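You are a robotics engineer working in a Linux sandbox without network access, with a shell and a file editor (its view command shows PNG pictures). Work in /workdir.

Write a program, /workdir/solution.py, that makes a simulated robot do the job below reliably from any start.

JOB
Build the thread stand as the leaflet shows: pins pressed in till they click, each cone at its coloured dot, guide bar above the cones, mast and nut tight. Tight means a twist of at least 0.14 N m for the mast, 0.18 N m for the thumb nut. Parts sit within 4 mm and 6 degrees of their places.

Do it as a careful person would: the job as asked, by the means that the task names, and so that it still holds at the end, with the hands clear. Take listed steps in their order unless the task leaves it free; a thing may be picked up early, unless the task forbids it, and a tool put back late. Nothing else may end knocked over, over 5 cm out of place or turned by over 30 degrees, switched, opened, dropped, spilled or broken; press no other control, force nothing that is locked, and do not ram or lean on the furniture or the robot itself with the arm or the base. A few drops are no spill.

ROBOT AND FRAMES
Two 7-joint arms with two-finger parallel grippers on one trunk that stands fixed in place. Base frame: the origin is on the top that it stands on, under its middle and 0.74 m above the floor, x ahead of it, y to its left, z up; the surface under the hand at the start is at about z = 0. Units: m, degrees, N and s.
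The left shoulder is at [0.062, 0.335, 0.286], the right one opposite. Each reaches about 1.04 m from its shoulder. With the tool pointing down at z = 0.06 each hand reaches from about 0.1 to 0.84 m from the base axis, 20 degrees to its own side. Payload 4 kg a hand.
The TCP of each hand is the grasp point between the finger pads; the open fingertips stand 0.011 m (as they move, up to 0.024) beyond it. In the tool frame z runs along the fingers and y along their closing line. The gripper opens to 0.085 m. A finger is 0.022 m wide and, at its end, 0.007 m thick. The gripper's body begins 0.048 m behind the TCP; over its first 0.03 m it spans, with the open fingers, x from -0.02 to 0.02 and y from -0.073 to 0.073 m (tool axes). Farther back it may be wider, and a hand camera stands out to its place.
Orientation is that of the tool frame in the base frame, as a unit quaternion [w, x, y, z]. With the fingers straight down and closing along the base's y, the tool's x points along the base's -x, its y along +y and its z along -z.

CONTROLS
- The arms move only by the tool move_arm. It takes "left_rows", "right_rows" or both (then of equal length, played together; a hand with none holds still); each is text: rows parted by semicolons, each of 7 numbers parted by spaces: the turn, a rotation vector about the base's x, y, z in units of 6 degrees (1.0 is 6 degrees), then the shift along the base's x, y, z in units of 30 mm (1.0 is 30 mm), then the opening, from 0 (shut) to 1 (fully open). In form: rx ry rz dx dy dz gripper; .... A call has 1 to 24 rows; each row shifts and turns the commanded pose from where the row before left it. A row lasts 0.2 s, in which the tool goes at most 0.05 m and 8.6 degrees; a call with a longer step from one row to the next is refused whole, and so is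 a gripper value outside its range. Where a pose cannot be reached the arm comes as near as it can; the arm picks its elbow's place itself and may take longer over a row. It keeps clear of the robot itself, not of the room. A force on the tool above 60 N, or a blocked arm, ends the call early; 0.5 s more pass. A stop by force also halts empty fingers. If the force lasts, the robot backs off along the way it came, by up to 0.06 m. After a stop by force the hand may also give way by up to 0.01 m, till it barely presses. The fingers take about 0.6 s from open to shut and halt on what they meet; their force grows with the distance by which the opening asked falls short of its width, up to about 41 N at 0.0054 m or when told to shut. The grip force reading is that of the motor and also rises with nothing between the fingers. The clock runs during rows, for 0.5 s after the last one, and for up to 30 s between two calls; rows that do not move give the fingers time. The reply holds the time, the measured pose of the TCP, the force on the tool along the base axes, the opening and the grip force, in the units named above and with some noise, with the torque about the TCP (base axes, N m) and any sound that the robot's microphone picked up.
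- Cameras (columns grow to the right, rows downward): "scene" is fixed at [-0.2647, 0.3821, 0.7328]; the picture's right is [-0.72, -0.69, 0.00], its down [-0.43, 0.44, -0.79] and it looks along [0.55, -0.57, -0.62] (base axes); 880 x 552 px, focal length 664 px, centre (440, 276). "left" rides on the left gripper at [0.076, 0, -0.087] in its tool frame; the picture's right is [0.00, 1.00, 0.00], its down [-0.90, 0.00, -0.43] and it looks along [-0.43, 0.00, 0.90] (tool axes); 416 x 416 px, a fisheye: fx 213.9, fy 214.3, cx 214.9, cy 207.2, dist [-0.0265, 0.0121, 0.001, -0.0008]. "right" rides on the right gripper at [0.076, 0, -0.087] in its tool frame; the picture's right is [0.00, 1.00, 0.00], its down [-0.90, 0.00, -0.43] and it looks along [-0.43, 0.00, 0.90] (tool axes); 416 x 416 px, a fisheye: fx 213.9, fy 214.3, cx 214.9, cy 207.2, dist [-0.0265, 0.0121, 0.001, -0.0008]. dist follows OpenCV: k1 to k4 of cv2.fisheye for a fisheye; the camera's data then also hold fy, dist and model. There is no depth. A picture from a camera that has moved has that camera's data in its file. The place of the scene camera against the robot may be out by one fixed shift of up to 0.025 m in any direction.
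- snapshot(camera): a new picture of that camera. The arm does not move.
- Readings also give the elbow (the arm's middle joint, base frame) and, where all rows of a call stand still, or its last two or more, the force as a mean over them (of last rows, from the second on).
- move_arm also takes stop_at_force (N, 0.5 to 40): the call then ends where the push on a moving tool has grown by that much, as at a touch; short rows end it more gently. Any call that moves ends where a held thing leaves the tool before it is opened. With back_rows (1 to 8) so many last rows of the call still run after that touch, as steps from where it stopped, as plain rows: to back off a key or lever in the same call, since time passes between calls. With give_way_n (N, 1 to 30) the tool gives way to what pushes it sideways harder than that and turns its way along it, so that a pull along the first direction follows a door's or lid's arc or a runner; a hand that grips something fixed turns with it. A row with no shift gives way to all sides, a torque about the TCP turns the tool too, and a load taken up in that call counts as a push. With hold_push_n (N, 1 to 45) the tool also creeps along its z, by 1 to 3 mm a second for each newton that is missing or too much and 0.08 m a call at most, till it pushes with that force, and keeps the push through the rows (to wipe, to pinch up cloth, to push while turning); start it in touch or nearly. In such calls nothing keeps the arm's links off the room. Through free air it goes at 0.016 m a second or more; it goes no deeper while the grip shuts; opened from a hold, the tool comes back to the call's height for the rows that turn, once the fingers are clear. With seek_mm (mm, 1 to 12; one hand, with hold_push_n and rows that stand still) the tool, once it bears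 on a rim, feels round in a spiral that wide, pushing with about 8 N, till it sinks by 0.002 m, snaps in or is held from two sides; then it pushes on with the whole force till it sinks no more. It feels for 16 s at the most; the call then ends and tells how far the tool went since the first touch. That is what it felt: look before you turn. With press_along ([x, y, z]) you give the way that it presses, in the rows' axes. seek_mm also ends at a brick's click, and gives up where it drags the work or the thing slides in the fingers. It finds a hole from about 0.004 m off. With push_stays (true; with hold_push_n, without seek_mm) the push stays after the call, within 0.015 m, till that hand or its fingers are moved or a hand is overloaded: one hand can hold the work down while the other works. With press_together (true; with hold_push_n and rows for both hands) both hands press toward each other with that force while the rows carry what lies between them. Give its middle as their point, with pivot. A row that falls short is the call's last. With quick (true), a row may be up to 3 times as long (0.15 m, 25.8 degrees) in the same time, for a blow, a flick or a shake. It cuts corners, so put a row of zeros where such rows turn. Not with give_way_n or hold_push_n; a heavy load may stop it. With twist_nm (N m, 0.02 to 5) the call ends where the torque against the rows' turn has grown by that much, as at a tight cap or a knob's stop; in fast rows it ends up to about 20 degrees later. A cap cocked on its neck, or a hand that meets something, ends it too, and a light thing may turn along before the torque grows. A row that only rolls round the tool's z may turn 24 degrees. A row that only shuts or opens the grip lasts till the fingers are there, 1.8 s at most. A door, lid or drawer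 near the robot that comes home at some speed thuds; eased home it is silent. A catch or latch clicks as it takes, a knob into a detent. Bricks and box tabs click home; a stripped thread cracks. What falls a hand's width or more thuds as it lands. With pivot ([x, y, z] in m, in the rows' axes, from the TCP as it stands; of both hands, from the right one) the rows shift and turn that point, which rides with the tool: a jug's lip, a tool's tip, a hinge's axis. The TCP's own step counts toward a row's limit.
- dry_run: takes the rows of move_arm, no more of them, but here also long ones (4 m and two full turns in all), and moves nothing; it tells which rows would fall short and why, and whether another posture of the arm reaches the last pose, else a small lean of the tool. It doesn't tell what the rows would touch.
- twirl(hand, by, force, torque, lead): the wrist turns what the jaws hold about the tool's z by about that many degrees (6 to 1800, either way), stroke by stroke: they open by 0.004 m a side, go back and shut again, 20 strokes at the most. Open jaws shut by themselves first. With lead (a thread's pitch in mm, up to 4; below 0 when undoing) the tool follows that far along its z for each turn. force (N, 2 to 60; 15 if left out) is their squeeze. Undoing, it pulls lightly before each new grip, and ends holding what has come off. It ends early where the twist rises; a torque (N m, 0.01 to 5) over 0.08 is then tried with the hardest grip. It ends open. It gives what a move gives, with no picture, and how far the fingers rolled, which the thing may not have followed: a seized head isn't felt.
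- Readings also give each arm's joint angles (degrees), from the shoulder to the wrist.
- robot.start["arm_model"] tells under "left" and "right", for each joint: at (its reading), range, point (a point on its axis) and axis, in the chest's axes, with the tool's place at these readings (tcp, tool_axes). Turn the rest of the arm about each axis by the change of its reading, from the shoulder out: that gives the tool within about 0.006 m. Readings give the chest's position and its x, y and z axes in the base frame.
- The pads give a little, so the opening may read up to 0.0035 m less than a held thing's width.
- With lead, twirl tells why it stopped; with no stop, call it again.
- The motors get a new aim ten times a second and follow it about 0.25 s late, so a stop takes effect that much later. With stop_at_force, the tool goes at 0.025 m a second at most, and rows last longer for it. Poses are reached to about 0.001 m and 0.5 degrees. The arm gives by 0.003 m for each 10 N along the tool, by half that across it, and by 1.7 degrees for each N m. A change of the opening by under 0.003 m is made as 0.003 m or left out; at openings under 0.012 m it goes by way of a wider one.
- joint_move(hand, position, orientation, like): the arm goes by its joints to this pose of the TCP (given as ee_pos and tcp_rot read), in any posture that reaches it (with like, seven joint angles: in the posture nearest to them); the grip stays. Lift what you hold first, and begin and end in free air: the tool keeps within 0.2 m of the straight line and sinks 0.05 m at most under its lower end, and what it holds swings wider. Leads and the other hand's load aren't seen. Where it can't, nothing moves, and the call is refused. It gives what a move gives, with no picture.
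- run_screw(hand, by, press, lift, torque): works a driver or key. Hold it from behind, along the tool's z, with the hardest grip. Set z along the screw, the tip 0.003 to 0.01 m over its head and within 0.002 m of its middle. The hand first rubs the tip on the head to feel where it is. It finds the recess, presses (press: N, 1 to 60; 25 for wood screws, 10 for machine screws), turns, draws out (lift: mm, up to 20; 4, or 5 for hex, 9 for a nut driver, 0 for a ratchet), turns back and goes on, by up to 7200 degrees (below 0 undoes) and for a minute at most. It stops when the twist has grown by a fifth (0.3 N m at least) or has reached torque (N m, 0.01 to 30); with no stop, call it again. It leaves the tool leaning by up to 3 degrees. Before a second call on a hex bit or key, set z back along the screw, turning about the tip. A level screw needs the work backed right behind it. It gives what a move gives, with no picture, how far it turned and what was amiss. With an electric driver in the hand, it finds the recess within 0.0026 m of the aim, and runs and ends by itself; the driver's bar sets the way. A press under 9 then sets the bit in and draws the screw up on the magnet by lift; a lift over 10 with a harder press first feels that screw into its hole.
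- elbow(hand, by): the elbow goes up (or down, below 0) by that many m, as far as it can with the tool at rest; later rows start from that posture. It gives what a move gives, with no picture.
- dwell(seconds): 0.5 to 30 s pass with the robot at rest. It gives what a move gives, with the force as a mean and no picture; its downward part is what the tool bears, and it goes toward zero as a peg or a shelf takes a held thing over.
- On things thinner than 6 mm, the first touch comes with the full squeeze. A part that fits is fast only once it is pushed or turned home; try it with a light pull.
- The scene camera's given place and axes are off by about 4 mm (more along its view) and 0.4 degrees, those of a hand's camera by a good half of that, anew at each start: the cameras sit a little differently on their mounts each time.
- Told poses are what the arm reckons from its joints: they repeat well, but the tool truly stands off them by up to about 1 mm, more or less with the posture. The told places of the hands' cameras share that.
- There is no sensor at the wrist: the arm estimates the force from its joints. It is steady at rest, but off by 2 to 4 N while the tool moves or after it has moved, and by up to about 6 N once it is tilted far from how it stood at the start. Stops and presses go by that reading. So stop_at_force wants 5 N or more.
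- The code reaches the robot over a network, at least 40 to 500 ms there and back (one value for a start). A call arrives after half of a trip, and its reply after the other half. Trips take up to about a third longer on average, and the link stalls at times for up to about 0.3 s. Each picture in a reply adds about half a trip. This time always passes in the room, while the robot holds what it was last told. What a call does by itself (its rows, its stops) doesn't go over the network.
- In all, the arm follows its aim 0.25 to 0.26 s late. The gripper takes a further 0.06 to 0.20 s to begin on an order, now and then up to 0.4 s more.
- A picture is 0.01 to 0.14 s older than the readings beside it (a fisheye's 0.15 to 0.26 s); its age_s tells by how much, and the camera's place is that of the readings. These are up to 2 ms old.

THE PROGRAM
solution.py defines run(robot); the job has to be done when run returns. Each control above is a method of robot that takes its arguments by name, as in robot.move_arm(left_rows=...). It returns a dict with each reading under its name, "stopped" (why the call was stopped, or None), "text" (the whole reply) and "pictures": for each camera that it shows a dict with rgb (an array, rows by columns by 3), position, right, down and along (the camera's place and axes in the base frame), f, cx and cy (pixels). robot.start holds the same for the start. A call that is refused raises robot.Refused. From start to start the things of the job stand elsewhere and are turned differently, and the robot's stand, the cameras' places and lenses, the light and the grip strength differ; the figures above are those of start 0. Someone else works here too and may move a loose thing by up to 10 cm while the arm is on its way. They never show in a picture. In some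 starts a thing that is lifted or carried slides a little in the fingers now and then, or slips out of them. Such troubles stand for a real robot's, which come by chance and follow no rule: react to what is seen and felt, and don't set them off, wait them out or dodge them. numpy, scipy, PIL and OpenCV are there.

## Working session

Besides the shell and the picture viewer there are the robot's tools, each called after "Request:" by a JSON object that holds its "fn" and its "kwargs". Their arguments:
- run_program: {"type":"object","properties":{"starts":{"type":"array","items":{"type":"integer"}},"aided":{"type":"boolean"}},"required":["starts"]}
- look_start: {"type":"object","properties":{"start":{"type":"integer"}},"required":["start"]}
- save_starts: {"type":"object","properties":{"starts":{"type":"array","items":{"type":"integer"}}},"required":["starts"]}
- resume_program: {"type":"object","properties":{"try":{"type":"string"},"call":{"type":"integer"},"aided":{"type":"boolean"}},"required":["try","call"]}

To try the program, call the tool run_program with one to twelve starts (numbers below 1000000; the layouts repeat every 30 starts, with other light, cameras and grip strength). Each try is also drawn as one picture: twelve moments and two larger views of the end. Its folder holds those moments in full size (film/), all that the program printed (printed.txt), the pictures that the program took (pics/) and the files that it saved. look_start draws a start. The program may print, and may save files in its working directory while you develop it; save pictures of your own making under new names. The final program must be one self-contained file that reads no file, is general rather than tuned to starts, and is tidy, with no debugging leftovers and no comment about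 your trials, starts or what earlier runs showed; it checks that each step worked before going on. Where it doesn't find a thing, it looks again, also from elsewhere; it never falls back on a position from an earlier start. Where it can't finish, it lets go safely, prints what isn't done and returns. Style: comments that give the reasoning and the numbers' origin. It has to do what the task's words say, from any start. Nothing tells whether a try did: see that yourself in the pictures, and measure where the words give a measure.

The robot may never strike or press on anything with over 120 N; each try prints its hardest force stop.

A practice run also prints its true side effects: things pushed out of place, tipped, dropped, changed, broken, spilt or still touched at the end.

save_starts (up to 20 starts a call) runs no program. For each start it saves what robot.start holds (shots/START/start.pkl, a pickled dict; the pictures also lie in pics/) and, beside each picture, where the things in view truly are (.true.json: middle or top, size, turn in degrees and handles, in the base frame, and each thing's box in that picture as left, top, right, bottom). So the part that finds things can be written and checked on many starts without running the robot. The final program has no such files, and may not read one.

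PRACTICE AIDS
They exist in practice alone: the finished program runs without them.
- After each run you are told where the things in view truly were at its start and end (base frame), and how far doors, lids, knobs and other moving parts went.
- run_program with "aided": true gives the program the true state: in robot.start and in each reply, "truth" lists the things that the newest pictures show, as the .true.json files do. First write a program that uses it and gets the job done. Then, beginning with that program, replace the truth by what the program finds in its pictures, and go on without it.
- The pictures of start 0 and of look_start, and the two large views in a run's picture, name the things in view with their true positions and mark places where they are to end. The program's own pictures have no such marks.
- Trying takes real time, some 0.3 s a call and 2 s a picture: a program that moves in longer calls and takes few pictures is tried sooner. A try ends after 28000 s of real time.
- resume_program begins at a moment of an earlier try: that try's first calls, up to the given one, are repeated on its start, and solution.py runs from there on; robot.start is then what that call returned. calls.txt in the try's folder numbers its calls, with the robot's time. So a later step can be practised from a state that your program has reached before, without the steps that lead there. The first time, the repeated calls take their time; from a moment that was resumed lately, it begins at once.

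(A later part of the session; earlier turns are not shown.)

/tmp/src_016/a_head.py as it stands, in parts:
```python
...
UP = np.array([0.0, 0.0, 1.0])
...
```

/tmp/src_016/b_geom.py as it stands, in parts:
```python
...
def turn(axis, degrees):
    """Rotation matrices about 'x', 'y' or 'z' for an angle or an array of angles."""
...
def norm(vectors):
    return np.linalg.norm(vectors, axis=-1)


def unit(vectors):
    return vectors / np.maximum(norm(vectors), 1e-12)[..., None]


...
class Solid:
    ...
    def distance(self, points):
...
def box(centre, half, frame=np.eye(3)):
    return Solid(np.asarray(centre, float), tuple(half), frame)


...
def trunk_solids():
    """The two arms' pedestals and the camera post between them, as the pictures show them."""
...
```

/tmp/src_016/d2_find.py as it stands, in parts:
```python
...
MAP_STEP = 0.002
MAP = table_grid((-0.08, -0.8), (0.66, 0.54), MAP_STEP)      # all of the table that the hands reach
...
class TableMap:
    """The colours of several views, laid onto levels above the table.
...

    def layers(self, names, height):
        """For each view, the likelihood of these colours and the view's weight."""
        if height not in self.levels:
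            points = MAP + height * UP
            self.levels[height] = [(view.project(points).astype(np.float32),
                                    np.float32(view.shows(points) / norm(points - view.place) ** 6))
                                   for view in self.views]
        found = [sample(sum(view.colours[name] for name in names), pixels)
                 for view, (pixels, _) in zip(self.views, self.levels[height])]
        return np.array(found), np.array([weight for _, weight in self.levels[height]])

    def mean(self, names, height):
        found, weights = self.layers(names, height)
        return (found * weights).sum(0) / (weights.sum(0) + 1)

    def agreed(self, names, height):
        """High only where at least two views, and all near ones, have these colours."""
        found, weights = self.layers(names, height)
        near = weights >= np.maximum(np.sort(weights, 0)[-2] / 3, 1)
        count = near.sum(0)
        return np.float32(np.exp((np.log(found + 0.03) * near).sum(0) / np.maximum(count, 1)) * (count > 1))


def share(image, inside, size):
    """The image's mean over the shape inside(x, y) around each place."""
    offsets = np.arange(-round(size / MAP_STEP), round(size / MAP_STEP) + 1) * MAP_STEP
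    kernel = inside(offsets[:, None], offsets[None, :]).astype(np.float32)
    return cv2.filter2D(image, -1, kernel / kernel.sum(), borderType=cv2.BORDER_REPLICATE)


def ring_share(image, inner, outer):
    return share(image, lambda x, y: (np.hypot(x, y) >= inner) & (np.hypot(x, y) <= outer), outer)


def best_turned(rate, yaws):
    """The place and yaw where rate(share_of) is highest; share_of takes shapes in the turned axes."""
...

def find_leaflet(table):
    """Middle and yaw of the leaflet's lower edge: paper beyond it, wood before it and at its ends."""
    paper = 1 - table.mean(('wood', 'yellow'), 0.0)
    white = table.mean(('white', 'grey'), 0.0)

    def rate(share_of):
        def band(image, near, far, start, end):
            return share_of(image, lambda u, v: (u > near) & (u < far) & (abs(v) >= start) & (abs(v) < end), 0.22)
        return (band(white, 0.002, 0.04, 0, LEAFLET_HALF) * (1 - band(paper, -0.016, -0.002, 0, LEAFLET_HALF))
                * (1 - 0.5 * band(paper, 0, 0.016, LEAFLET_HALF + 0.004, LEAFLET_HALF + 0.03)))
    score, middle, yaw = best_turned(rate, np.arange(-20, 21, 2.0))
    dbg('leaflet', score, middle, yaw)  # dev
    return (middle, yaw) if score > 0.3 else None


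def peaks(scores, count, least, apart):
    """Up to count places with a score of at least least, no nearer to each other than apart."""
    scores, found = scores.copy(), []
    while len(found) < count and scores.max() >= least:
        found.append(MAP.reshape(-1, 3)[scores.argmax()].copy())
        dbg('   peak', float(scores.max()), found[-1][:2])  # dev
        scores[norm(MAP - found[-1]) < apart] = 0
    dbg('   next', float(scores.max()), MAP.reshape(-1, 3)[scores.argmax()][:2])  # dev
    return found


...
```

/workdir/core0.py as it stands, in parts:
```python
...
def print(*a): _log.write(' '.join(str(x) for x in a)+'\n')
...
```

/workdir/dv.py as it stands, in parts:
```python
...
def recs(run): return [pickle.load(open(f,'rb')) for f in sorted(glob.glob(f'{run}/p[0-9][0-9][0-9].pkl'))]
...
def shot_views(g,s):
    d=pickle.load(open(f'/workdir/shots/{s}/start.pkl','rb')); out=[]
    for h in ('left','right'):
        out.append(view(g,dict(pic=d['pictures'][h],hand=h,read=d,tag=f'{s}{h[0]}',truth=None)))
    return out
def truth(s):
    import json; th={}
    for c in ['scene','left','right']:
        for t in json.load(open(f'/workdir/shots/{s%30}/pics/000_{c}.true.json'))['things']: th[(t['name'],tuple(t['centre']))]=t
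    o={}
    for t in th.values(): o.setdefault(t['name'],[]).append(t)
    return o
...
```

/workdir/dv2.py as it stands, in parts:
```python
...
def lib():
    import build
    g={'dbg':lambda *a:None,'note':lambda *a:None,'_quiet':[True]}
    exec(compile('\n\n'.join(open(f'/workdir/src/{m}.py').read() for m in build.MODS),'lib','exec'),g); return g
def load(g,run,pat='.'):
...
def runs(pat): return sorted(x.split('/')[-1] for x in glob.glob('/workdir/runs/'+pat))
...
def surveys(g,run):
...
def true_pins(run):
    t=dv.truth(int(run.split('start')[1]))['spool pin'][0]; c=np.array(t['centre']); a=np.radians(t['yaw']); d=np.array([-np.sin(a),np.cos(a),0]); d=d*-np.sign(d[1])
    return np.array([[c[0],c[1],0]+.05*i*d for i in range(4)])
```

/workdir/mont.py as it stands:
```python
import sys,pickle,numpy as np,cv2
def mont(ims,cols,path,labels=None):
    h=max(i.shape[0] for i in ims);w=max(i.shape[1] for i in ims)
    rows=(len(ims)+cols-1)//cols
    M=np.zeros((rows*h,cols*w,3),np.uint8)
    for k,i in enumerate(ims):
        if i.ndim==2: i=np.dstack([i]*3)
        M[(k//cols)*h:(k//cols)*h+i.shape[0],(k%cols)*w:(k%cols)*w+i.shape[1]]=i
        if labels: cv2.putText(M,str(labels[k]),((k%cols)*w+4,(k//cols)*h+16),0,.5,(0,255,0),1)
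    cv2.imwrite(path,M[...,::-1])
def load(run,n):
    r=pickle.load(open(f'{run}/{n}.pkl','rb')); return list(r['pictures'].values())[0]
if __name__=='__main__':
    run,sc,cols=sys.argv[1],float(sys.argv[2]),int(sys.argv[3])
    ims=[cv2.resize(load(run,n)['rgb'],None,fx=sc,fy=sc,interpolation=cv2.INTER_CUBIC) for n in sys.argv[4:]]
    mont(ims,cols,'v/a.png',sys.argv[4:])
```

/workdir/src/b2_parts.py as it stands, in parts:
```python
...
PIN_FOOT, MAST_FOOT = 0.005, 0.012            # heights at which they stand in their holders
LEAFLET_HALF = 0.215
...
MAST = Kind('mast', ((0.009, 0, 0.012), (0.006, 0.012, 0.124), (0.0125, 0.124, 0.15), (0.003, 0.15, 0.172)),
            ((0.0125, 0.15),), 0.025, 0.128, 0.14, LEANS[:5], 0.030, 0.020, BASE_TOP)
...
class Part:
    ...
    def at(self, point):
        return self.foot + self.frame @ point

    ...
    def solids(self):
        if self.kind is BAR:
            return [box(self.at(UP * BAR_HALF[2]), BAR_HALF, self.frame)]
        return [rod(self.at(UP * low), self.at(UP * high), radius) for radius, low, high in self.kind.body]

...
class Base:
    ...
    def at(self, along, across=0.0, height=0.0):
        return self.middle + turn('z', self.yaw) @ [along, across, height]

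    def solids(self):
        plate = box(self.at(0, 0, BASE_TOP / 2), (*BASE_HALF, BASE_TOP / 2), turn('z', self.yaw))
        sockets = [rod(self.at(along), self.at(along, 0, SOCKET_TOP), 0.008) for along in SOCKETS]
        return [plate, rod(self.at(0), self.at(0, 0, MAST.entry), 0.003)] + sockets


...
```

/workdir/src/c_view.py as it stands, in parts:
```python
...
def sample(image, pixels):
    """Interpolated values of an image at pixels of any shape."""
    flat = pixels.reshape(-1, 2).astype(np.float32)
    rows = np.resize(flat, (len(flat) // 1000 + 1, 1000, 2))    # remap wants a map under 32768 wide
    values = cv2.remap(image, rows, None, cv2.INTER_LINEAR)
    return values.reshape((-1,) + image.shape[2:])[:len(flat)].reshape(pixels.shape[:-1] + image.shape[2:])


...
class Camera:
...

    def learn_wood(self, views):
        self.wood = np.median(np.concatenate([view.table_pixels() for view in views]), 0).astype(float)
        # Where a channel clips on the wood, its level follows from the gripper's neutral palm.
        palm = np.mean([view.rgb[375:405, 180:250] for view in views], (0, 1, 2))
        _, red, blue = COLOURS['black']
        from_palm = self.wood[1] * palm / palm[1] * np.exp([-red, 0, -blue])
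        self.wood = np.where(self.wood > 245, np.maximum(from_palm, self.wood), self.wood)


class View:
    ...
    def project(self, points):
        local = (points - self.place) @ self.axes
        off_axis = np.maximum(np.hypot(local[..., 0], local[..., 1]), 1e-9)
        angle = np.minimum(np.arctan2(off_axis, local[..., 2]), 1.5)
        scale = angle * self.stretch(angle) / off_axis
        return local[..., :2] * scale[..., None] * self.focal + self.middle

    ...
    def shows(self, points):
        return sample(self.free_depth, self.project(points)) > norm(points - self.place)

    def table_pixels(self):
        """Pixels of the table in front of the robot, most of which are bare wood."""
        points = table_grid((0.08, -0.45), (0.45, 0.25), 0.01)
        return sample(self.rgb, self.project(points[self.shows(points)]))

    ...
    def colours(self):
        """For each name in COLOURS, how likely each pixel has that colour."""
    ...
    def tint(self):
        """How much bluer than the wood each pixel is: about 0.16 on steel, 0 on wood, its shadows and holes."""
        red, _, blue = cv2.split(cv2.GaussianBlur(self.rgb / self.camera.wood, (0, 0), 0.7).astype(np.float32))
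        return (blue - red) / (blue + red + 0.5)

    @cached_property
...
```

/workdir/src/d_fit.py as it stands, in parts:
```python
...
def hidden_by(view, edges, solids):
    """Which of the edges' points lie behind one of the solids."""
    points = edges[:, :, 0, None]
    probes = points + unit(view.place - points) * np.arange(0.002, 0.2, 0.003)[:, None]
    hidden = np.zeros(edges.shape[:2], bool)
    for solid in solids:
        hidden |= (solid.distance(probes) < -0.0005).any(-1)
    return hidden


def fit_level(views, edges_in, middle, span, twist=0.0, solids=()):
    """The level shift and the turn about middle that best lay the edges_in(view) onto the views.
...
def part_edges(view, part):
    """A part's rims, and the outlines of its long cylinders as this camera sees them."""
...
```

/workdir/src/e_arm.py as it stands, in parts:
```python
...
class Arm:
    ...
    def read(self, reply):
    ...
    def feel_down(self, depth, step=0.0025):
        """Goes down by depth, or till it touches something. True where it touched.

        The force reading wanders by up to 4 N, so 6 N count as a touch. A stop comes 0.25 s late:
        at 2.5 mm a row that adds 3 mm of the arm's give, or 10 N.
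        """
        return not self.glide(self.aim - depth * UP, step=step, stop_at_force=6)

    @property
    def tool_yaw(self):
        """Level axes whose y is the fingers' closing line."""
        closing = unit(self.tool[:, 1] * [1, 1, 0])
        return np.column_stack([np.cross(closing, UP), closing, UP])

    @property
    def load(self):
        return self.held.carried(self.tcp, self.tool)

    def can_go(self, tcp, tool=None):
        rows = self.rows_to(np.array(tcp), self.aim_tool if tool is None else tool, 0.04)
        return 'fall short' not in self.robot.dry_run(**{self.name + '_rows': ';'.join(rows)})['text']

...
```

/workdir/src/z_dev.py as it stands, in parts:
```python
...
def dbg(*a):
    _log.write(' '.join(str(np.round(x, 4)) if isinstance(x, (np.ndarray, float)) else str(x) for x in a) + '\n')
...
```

View /workdir/v/a.png

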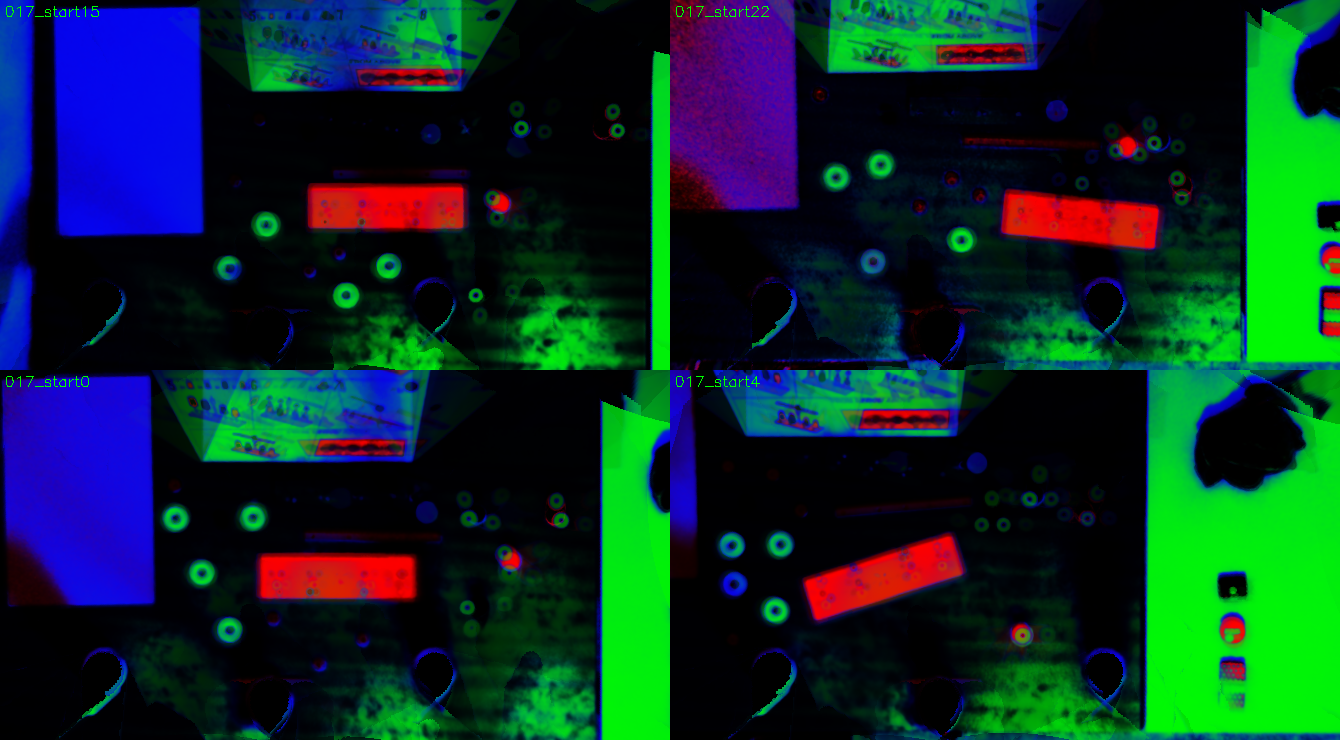

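```bash
cd /workdir && python3 - <<'E'
s=open('src/d2_find.py').read()
a=s.index('def find_leaflet'); b=s.index('def peaks')
s=s[:a]+'''def find_leaflet(table):
    """Middle and yaw of the leaflet's lower edge: paper beyond it, wood before it and at its ends.

    The purple view from above, in its lower right corner, tells it from mats and other tables.
    """
    paper = 1 - table.mean(('wood', 'yellow'), 0.0)
    white, purple = table.mean(('white', 'grey'), 0.0), table.mean(('purple', 'blue'), 0.0)

    def rate(share_of):
        def band(image, near, far, right, left):
            return share_of(image, lambda u, v: (u > near) & (u < far) & (v > right) & (v < left), 0.25)
        half = LEAFLET_HALF
        ends = band(paper, 0, 0.016, half + 0.004, half + 0.03) + band(paper, 0, 0.016, -half - 0.03, -half - 0.004)
        return (band(paper, 0.002, 0.02, -half, half) * (1 - band(paper, -0.016, -0.002, -half, half)) * (1 - ends / 4)
                * np.minimum(1, 2 * band(white, 0.002, 0.04, 0, half))
                * np.minimum(1, 4 * band(purple, 0.01, 0.06, -0.19, -0.03)))
    score, middle, yaw = best_turned(rate, np.arange(-20, 21, 2.0))
    dbg('leaflet', score, middle, yaw)  # dev
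    return (middle, yaw) if score > 0.3 else None


'''+s[b:]
open('src/d2_find.py','w').write(s)
E
cat > /tmp/t4.py <<'E'
import sys; sys.path.insert(0,'/workdir')
from dv2 import *
g=lib(); globals().update({k:v for k,v in g.items() if not k.startswith('__')})
def ridge(v,size):
    im=np.log(cv2.GaussianBlur((v.rgb/v.camera.wood).mean(2),(0,0),.7)+.05).astype(np.float32)
    return cv2.morphologyEx(im,cv2.MORPH_BLACKHAT,cv2.getStructuringElement(cv2.MORPH_ELLIPSE,(size,size)))
out={}
for run in runs('017_*')+runs('016_*'):
    for si,S in enumerate(surveys(g,run)):
        if S[0].done or si: continue
        g['dbg']=lambda *a:print(run,*[np.round(x,3) if not isinstance(x,str) else x for x in a],end=' ')
        leaf=find_leaflet(TableMap(S)); print(dv.truth(int(run.split('start')[1]))['spool pin'][0]['centre'][:2])
        edge,frame=leaf[0],turn('z',leaf[1])
        taken=trunk_solids()+S[0].base.solids()+[box(edge+frame@[.1,0,0],(.1,LEAFLET_HALF,.1),frame)]
        free=np.all([s.distance(MAP+.006*UP)>.008 for s in taken],0)
        d=dict(free=free,pins=true_pins(run),mast=np.array(dv.truth(int(run.split('start')[1]))['mast'][0]['centre'])*[1,1,0])
        for name,h,r,zs,size in [('pin',.101,.004,(.06,.072,.084),9),('mastx',.162,.0125,(.035,.06,.085,.11),15)]:
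            L=[]
            for v in S:
                pts=MAP+h*UP; t=sample(v.tint,v.project(pts)); rg=ridge(v,size)
                disc=ring_share(t,0,.7*r); ring=ring_share(t,r+.003,r+.007)
                R=np.array([sample(rg,v.project(MAP+z*UP)) for z in zs])
                L.append([disc,ring,norm(pts-v.place),v.shows(pts)&v.shows(MAP+zs[0]*UP),R.min(0),np.median(R,0)])
            d[name]=np.array(L,np.float16)
        pickle.dump(d,open(f'/tmp/steel_{run}.pkl','wb'))
E
python3 /tmp/t4.py
```

```text
017_start0 leaflet 0.921 [ 0.474 -0.074  0.   ] 0.0 [0.413, -0.036]
017_start1 leaflet 0.935 [ 0.524 -0.074  0.   ] 0.0 [0.458, -0.017]
017_start13 leaflet 0.896 [ 0.466 -0.026  0.   ] 2.0 [0.419, -0.041]
017_start15 leaflet 0.803 [ 0.478 -0.176  0.   ] 0.0 [0.429, -0.152]
017_start2 leaflet 0.931 [0.526 0.076 0.   ] 0.0 [0.439, 0.153]
017_start22 leaflet 0.706 [0.516 0.018 0.   ] 0.0 [0.439, 0.03]
017_start23 leaflet 0.934 [ 0.526 -0.126  0.   ] 0.0 [0.442, -0.088]
017_start28 leaflet 0.877 [0.474 0.024 0.   ] 0.0 [0.432, 0.061]
017_start3 leaflet 0.889 [ 0.518 -0.148  0.   ] 2.0 [0.452, -0.097]
017_start4 leaflet 0.925 [0.526 0.178 0.   ] 0.0 [0.479, 0.202]
017_start5 leaflet 0.926 [ 0.524 -0.126  0.   ] 0.0 [0.446, -0.097]
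017_start8 leaflet 0.873 [ 0.468 -0.136  0.   ] 0.0 [0.421, -0.104]
016_start0 leaflet 0.917 [ 0.474 -0.076  0.   ] 0.0 [0.413, -0.036]
016_start1 leaflet 0.935 [ 0.524 -0.074  0.   ] 0.0 [0.458, -0.017]
016_start22 leaflet 0.707 [0.516 0.014 0.   ] 2.0 [0.439, 0.03]
016_start4 leaflet 0.923 [0.526 0.178 0.   ] 0.0 [0.479, 0.202]
```

```bash
cd /workdir && cat > /tmp/t7.py <<'E'
import sys; sys.path.insert(0,'/workdir')
from dv2 import *
g=lib(); globals().update({k:v for k,v in g.items() if not k.startswith('__')})
for run in runs('017_*'):
    d=pickle.load(open(f'/tmp/steel_{run}.pkl','rb')); free=d['free']; line=f'{run[9:]:3s}'
    for name,T,far in [('pin',d['pins'],.5),('mastx',[d['mast']],.6)]:
        disc,ring,dist,ok,rmin,rmed=np.moveaxis(d[name].astype(np.float32),1,0)
        w=ok*(dist<far)/dist**4; W=w.sum(0)+1e-6; n=(w>0).sum(0)
        mean=lambda x:(x*w).sum(0)/W*(n>1)
        top=mean(np.clip(disc-ring,0,.08)); 
        gm=lambda x,e:np.exp(mean(np.log(x+e)))*(n>1)-e
        sh=gm(np.clip(rmin,0,.3),.05); sh2=gm(np.clip(rmed,0,.3),.05); neutral=gm(np.clip(disc,0,.1),.02)
        near=[norm(MAP-t)<.004 for t in T]; other=free&~np.any([norm(MAP-t)<.02 for t in T],0)
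        line+=' ||'
        for sc in (top*10,sh*3,sh2*3,np.sqrt(np.maximum(top*sh2*30,0)),np.cbrt(np.maximum(top*sh2*neutral*300,0))):
            line+=' | %3.0f %3.0f'%(min(sc[m].max() for m in near)*100,sc[other].max()*100)
    print(line)
E
python3 /tmp/t7.py
```

```text
0   || |  65  76 |  39  61 |  58  90 |  64  80 |  66  86 || |  78  80 |  44  72 |  65  90 |  72  65 |  80  73
1   || |  74  80 |  62  69 |  70  90 |  70  77 |  74  84 || |  77  80 |  13  79 |  28  90 |  46  83 |  60  89
13  || |  68  78 |  38  81 |  50  90 |  59  72 |  68  80 || |  80  80 |  49  76 |  75  90 |  77  72 |  84  80
15  || |  69  80 |  38  68 |  51  90 |  60  76 |  56  83 || |  77  80 |  75  80 |  82  90 |  79  82 |  85  80
2   || |  72  80 |  60  67 |  72  90 |  72  78 |  73  85 || |  80  80 |  46  73 |  72  90 |  76  72 |  83  80
22  || |  38  80 |  46  72 |  61  90 |  43  85 |  57  90 || |  80  80 |  58  77 |  73  90 |  76  80 |  83  86
23  || |  75  74 |  40  79 |  51  90 |  59  75 |  66  83 || |  77  80 |  54  84 |  69  90 |  73  74 |  81  82
28  || |  69  80 |  58  87 |  71  90 |  69  77 |  73  84 || |  80  80 |  30  79 |  51  90 |  64  76 |  74  84
3   || |  71  80 |  33  66 |  41  90 |  53  79 |  59  86 || |  79  80 |  55  85 |  84  90 |  79  65 |  86  75
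4   || |  63  80 |  62  59 |  73  90 |  71  79 |  72  85 || |  77  80 |  14  78 |  65  90 |  70  77 |  79  84
5   || |  69  75 |  32  69 |  62  87 |  64  75 |  63  83 || |  78  80 |  60  71 |  77  90 |  76  66 |  83  65
8   || |  70  80 |  20  70 |  42  90 |  56  79 |  61  85 || |  79  80 |  52  77 |  70  90 |  73  78 |  81  84
```

```bash
cd /workdir && cat > /tmp/t8.py <<'E'
import sys; sys.path.insert(0,'/workdir')
from dv2 import *
g=lib(); globals().update({k:v for k,v in g.items() if not k.startswith('__')})
ims=[]
for run in ['017_start1','017_start22','017_start8']:
    d=pickle.load(open(f'/tmp/steel_{run}.pkl','rb')); free=d['free']
    for name,T,far in [('pin',d['pins'],.5),('mastx',[d['mast']],.6)]:
        disc,ring,dist,ok,rmin,rmed=np.moveaxis(d[name].astype(np.float32),1,0)
        w=ok*(dist<far)/dist**4; W=w.sum(0)+1e-6; n=(w>0).sum(0)
        mean=lambda x:(x*w).sum(0)/W*(n>1)
        top=mean(np.clip(disc-ring,0,.08)); 
        gm=lambda x,e:np.exp(mean(np.log(x+e)))*(n>1)-e
        sh2=gm(np.clip(rmed,0,.3),.05); neutral=gm(np.clip(disc,0,.1),.02)
        sc=np.cbrt(np.maximum(top*sh2*neutral*300,0))**3
        im=(np.clip(np.dstack([sc,sc,sc+.2*~free])*1.6,0,1)*255).astype(np.uint8).copy()
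        for t in T: cv2.circle(im,(int((t[1]+.8)/.002),int((t[0]+.08)/.002)),9,(255,0,0),1)
        ims.append(im[::-1,::-1])
mont(ims,2,'/workdir/v/a.png')
E
python3 /tmp/t8.py
```

```text
(no output)
```

View /workdir/v/a.png

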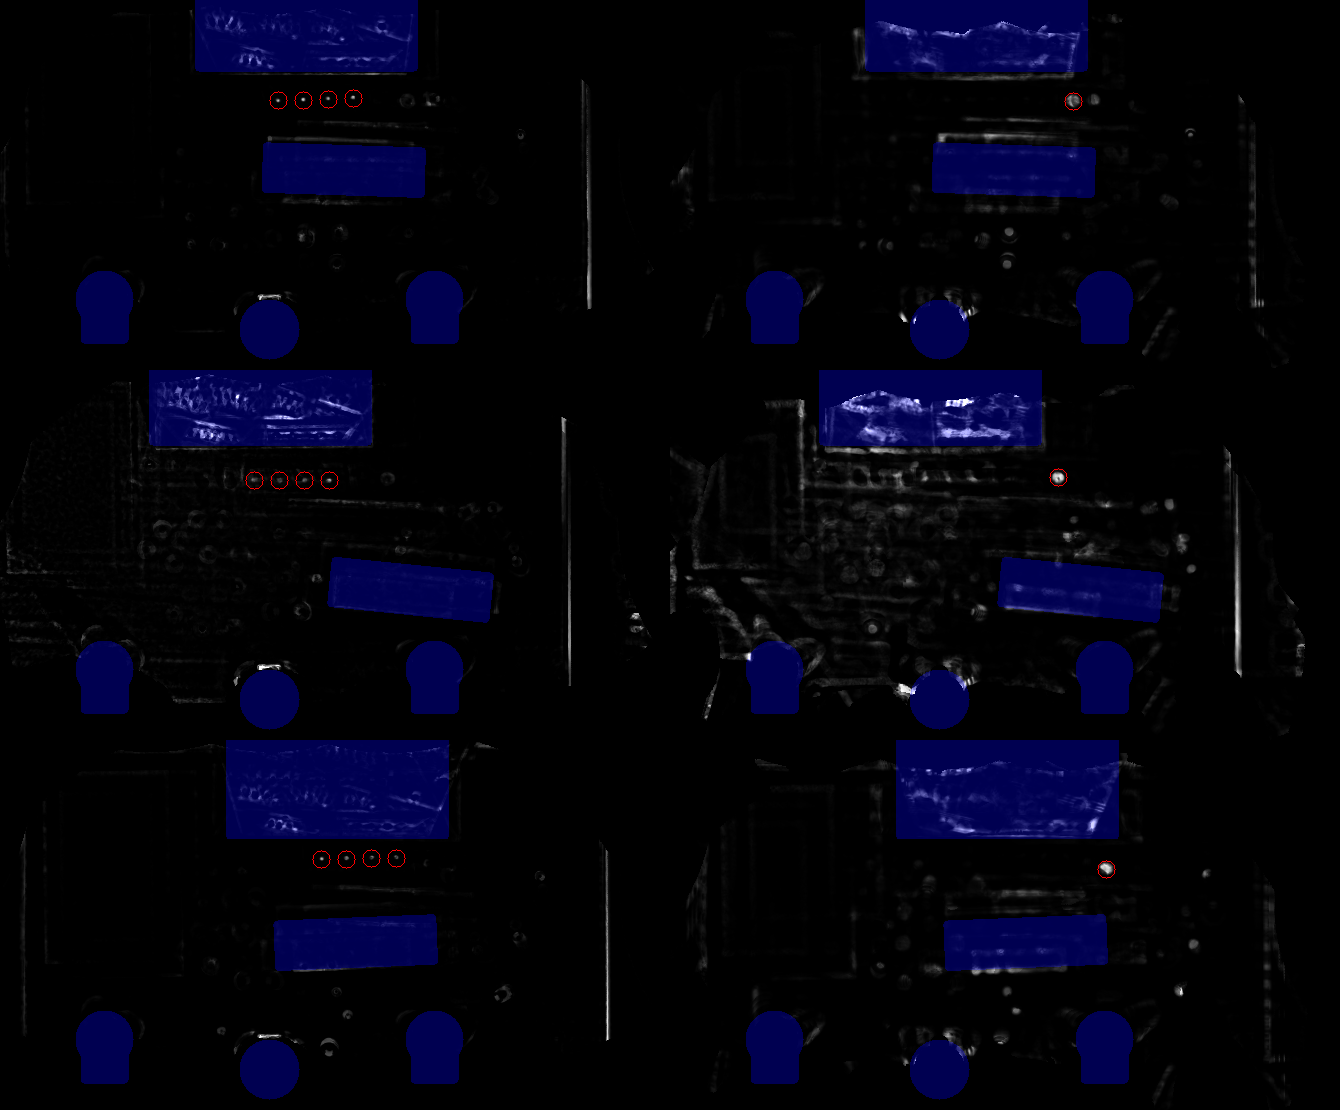

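```bash
cd /workdir && cat > /tmp/t4.py <<'E'
import sys; sys.path.insert(0,'/workdir')
from dv2 import *
g=lib(); globals().update({k:v for k,v in g.items() if not k.startswith('__')})
def kern(a,b):
    o=np.arange(-round(b/MAP_STEP),round(b/MAP_STEP)+1)*MAP_STEP; r=np.hypot(o[:,None],o[None]); return ((r>=a)&(r<=b)).astype(np.uint8)
for run in runs('017_*')+['016_start22']:
    for si,S in enumerate(surveys(g,run)):
        if S[0].done or si: continue
        table=TableMap(S); leaf=find_leaflet(table)
        edge,frame=leaf[0],turn('z',leaf[1])
        taken=trunk_solids()+S[0].base.solids()+[box(edge+frame@[.1,0,0],(.1,LEAFLET_HALF,.1),frame)]
        free=np.all([s.distance(MAP+.006*UP)>.008 for s in taken],0)
        mast=np.array(dv.truth(int(run.split('start')[1]))['mast'][0]['centre'])*[1,1,0]; line=f'{run[9:]:3s}'
        for T,h,r,hz in [(true_pins(run),.101,.004,.05),([mast],.162,.0125,.012)]:
            pts=MAP+h*UP; L=[]
            for v in S:
                t=ring_share(sample(v.tint,v.project(pts)),0,.6*r)
                L.append([t,cv2.dilate(t,kern(1.6*r+.002,1.6*r+.0045)),norm(pts-v.place),v.shows(pts)])
            disc,ring,dist,ok=np.moveaxis(np.array(L,np.float32),1,0)
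            w=ok/dist**6; W=w.sum(0)+1e-6; n=(ok*(dist<.6)).sum(0)
            mean=lambda x:(x*w).sum(0)/W*(n>1)
            gm=lambda x,e:np.exp(mean(np.log(x+e)))*(n>1)-e
            top=mean(np.clip(disc-ring,0,.06))/.06; neutral=np.maximum(gm(np.clip(disc,0,.1),.01),0)/.1
            wood=ring_share(table.mean(('wood','yellow'),hz),r+.004,r+.014)
            md=mean(np.clip(disc,0,.15)); top2=np.clip(md-cv2.dilate(md.astype(np.float32),kern(1.6*r+.002,1.6*r+.0045)),0,1)/.1
            near=[norm(MAP-t)<.004 for t in T]; other=free&~np.any([norm(MAP-t)<.02 for t in T],0)
            line+=' ||'
            for sc in (top*neutral,top*neutral*wood,top2*neutral*wood,top*neutral*wood**3):
                line+=' | %3.0f %3.0f'%(min(sc[m].max() for m in near)*100,sc[other].max()*100)
        print(line)
E
python3 /tmp/t4.py
```

```text
0   || |  52  79 |  48  18 |  33 100 |  41  16 || |  97  90 |  94  79 | 102 100 |  88  76
1   || |  68  38 |  66  25 |  57  61 |  63  15 || |  98  72 |  81  64 |  95  81 |  55  54
13  || |  70  74 |  66  25 |  53  27 |  53  13 || |  97  90 |  94  58 |  54  66 |  89  53
15  || |  38  50 |  37  22 |  20 109 |  35  19 || |  91  82 |  89  68 | 120  86 |  85  56
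2   || |  65  77 |  62  39 |  49  53 |  56  12 || | 100  90 |  97  71 | 127 141 |  91  69
22  || |  11  83 |  10  36 |  10  44 |   7  19 || |  89  93 |  64  67 |  91  67 |  33  43
23  || |  69  31 |  65  29 |  49  50 |  56  24 || |  97  78 |  94  63 | 120  74 |  88  52
28  || |  59  78 |  55  42 |  45  40 |  47  14 || | 100  91 |  93  77 | 118  96 |  81  55
3   || |  63  41 |  61  31 |  43  30 |  57  28 || |  95  82 |  91  63 | 135  74 |  85  54
4   || |  59  73 |  56  37 |  37  40 |  50  16 || |  96  91 |  85  80 | 122  91 |  66  73
5   || |  57  42 |  55  39 |  33  66 |  52  35 || |  96  88 |  93  80 | 136  81 |  87  75
8   || |  73  58 |  70  24 |  59  72 |  64  17 || |  95  96 |  92  76 |  73  90 |  87  59
22  || |  10  74 |   8  40 |   7  34 |   6  27 || |  89  93 |  65  67 |  90  67 |  35  52
```

```bash
cd /workdir && python3 - <<'E'
from dv2 import *
for run in runs('017_*')+runs('012_*'):
    try: c=pickle.loads(dv.recs('runs/'+run)[-1]['ctx'])
    except Exception as e: continue
    print(run[9:],{h:np.round(w).astype(int).tolist() for h,w in c['wood'].items()},end='; ')
g=lib(); globals().update({k:v for k,v in g.items() if not k.startswith('__')})
W=[]
for s in dv.SHOTS:
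    for v in dv.shot_views(g,s): W.append((s,v.hand,*np.round(np.median(v.table_pixels(),0)).astype(int)))
W.sort(key=lambda w:w[4]/w[2]); print(len(W)); print([tuple(map(str,w)) for w in W[:6]]); print([tuple(map(str,w)) for w in W[-4:]]); print(sum(w[2]>245 for w in W))
E
```

```text
0 {'right': [136, 104, 75], 'left': [160, 127, 93]}; 1 {'right': [136, 104, 73], 'left': [176, 132, 91]}; 13 {'right': [131, 101, 71], 'left': [159, 128, 93]}; 15 {'right': [163, 134, 95], 'left': [197, 155, 122]}; 2 {'right': [150, 113, 83], 'left': [155, 121, 87]}; 22 {'right': [126, 100, 70], 'left': [607, 92, 27]}; 23 {'right': [130, 101, 73], 'left': [163, 130, 95]}; 28 {'right': [117, 93, 72], 'left': [151, 122, 94]}; 3 {'right': [127, 100, 73], 'left': [162, 123, 90]}; 4 {'right': [125, 96, 72], 'left': [162, 133, 105]}; 5 {'right': [130, 105, 80], 'left': [177, 140, 101]}; 8 {'right': [151, 114, 79], 'left': [171, 127, 90]}; 100
[('22', 'left', '254', '79', '21'), ('43', 'left', '196', '139', '87'), ('43', 'right', '158', '114', '72'), ('11', 'right', '143', '99', '66'), ('7', 'right', '155', '117', '75'), ('42', 'left', '148', '109', '74')]
[('31', 'right', '114', '88', '76'), ('36', 'left', '175', '148', '119'), ('45', 'left', '142', '121', '100'), ('14', 'right', '119', '96', '86')]
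1
```

```bash
cd /workdir && python3 - <<'E'
def sub(f,a,b,cnt=1):
    s=open('src/'+f).read(); assert a in s,(f,a); open('src/'+f,'w').write(s.replace(a,b,cnt))
sub('c_view.py',"""    def learn_wood(self, views):""","""    @property
    def poor(self):
        \"\"\"Whether its colour cast is so strong that a channel clips or drowns in the grain.\"\"\"
        return self.wood is not None and self.wood.max() > 4 * self.wood.min()

    def learn_wood(self, views):""")
sub('c_view.py',"""        red, _, blue = cv2.split(cv2.GaussianBlur(self.rgb / self.camera.wood, (0, 0), 0.7).astype(np.float32))
        return (blue - red) / (blue + red + 0.5)
""","""        red, green, blue = cv2.split(cv2.GaussianBlur(self.rgb / self.camera.wood, (0, 0), 0.7).astype(np.float32))
        # Where red clips, green has to stand in for it, with half the difference.
        warm, gain = (green, 2) if self.camera.wood[0] > 245 else (red, 1)
        return gain * (blue - warm) / (blue + warm + 0.5)
""")
sub('d2_find.py',"""    def layers(self, names, height):
        \"\"\"For each view, the likelihood of these colours and the view's weight.\"\"\"
        if height not in self.levels:
            points = MAP + height * UP
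            self.levels[height] = [(view.project(points).astype(np.float32),
                                    np.float32(view.shows(points) / norm(points - view.place) ** 6))
                                   for view in self.views]
        found = [sample(sum(view.colours[name] for name in names), pixels)
                 for view, (pixels, _) in zip(self.views, self.levels[height])]
        return np.array(found), np.array([weight for _, weight in self.levels[height]])

    def mean(self, names, height):
        found, weights = self.layers(names, height)
        return (found * weights).sum(0) / (weights.sum(0) + 1)

    def agreed(self, names, height):
        \"\"\"High only where at least two views, and all near ones, have these colours.\"\"\"
        found, weights = self.layers(names, height)
        near = weights >= np.maximum(np.sort(weights, 0)[-2] / 3, 1)
        count = near.sum(0)
        return np.float32(np.exp((np.log(found + 0.03) * near).sum(0) / np.maximum(count, 1)) * (count > 1))
""","""    def blend(self, image_of, height, treat=lambda layer: layer):
        \"\"\"The mean of the views' images on that level, each treated there; the near views count most.\"\"\"
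        if height not in self.levels:
            points = MAP + height * UP
            self.levels[height] = [
                (view.project(points).astype(np.float32),
                 np.float32(view.shows(points) / norm(points - view.place) ** 6 / (10 if view.camera.poor else 1)))
                for view in self.views]
        level = self.levels[height]
        total = sum(treat(sample(image_of(view), pixels)) * weight for view, (pixels, weight) in zip(self.views, level))
        return total / (sum(weight for _, weight in level) + 1)

    def mean(self, names, height):
        return self.blend(lambda view: sum(view.colours[name] for name in names), height)

    def steel_tops(self, radius, height, holder):
        \"\"\"Up to 1 where all near views have a grey disc at that height, above a wooden holder.

        Upright steel mirrors the table, so only its level top shows. It has to stand out on all
        sides, which edges and lines do not.
        \"\"\"
        around = shape(lambda x, y: abs(np.hypot(x, y) - 1.6 * radius - 0.0032) < 0.0013, 1.6 * radius + 0.005)

        def contrast(tint):
            disc = ring_share(tint, 0, 0.6 * radius)
            return np.clip((disc - cv2.dilate(disc, around)) / 0.06, 0, 1)

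        def greyness(tint):
            return np.log(np.clip(ring_share(tint, 0, 0.6 * radius) / 0.1, 0.1, 1))
        return (self.blend(lambda view: view.tint, height, contrast)
                * np.exp(self.blend(lambda view: view.tint, height, greyness))
                * ring_share(self.mean(('wood', 'yellow'), holder), radius + 0.004, radius + 0.014))
""")
sub('d2_find.py',"""def share(image, inside, size):
    \"\"\"The image's mean over the shape inside(x, y) around each place.\"\"\"
    offsets = np.arange(-round(size / MAP_STEP), round(size / MAP_STEP) + 1) * MAP_STEP
    kernel = inside(offsets[:, None], offsets[None, :]).astype(np.float32)
""","""def shape(inside, size):
    offsets = np.arange(-round(size / MAP_STEP), round(size / MAP_STEP) + 1) * MAP_STEP
    return inside(offsets[:, None], offsets[None, :]).astype(np.uint8)


def share(image, inside, size):
    \"\"\"The image's mean over the shape inside(x, y) around each place.\"\"\"
    kernel = shape(inside, size).astype(np.float32)
""")
sub('d_fit.py',"""    probes = points + unit(view.place - points) * np.arange(0.002, 0.2, 0.003)[:, None]
    hidden = np.zeros(edges.shape[:2], bool)
    for solid in solids:
        hidden |= (solid.distance(probes) < -0.0005).any(-1)
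    return hidden
""","""    sight = unit(view.place - points)
    hidden = np.zeros(edges.shape[:2], bool)
    for solid in solids:
        # Each line of sight is probed every 2 mm where it passes the solid.
        size = norm(solid.half)
        along = ((solid.centre - points) * sight).sum(-1) + np.arange(-size, size, 0.002)
        hidden |= ((solid.distance(points + sight * along[..., None]) < -0.0005) & (along > 0.002)).any(-1)
    return hidden
""")
E
cat > /tmp/t4.py <<'E'
import sys; sys.path.insert(0,'/workdir')
from dv2 import *
g=lib(); globals().update({k:v for k,v in g.items() if not k.startswith('__')})
for run in runs('017_*')+['016_start22']:
    for si,S in enumerate(surveys(g,run)):
        if S[0].done or si: continue
        table=TableMap(S); leaf=find_leaflet(table)
        edge,frame=leaf[0],turn('z',leaf[1])
        taken=trunk_solids()+S[0].base.solids()+[box(edge+frame@[.1,0,0],(.1,LEAFLET_HALF,.1),frame)]
        free=np.all([s.distance(MAP+.006*UP)>.008 for s in taken],0)
        mast=np.array(dv.truth(int(run.split('start')[1]))['mast'][0]['centre'])*[1,1,0]; line=f'{run[9:]:3s}'
        sc=table.steel_tops(.004,.101,.05); T=true_pins(run)
        near=[norm(MAP-t)<.004 for t in T]; other=free&~np.any([norm(MAP-t)<.02 for t in T],0)
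        line+=' %s %3.0f ||'%([round(sc[m].max()*100) for m in near],sc[other].max()*100)
        sc=table.steel_tops(.0125,.162,.012)*free
        for p in peaks(sc,5,.2,.025):
            part=Part(MAST,p+MAST_FOOT*UP); vs=sorted([v for v in S if v.shows(part.at(UP*.1)[None])[0]],key=lambda v:norm(v.place-part.at(UP*.1)))[:4]
            sh,_,s=fit_level(vs,lambda v:part_edges(v,part),part.at(UP*.15),.004,0,part.solids())
            line+=' %s%.0f/%.0f'%('*' if norm(p-mast)<.008 else '',sc[norm(MAP-p)<.001].max()*100,s*100)
        print(line)
E
python3 /tmp/t4.py
```

```text
0   [54, 66, 67, 48]  19 || *94/34 79/25 77/11 68/19 61/21Traceback (most recent call last):
  File "/tmp/t4.py", line 18, in <module>
    sh,_,s=fit_level(vs,lambda v:part_edges(v,part),part.at(UP*.15),.004,0,part.solids())
           ~~~~~~~~~^^^^^^^^^^^^^^^^^^^^^^^^^^^^^^^^^^^^^^^^^^^^^^^^^^^^^^^^^^^^^^^^^^^^^
  File "lib", line 584, in fit_level
ValueError: min() iterable argument is empty
```

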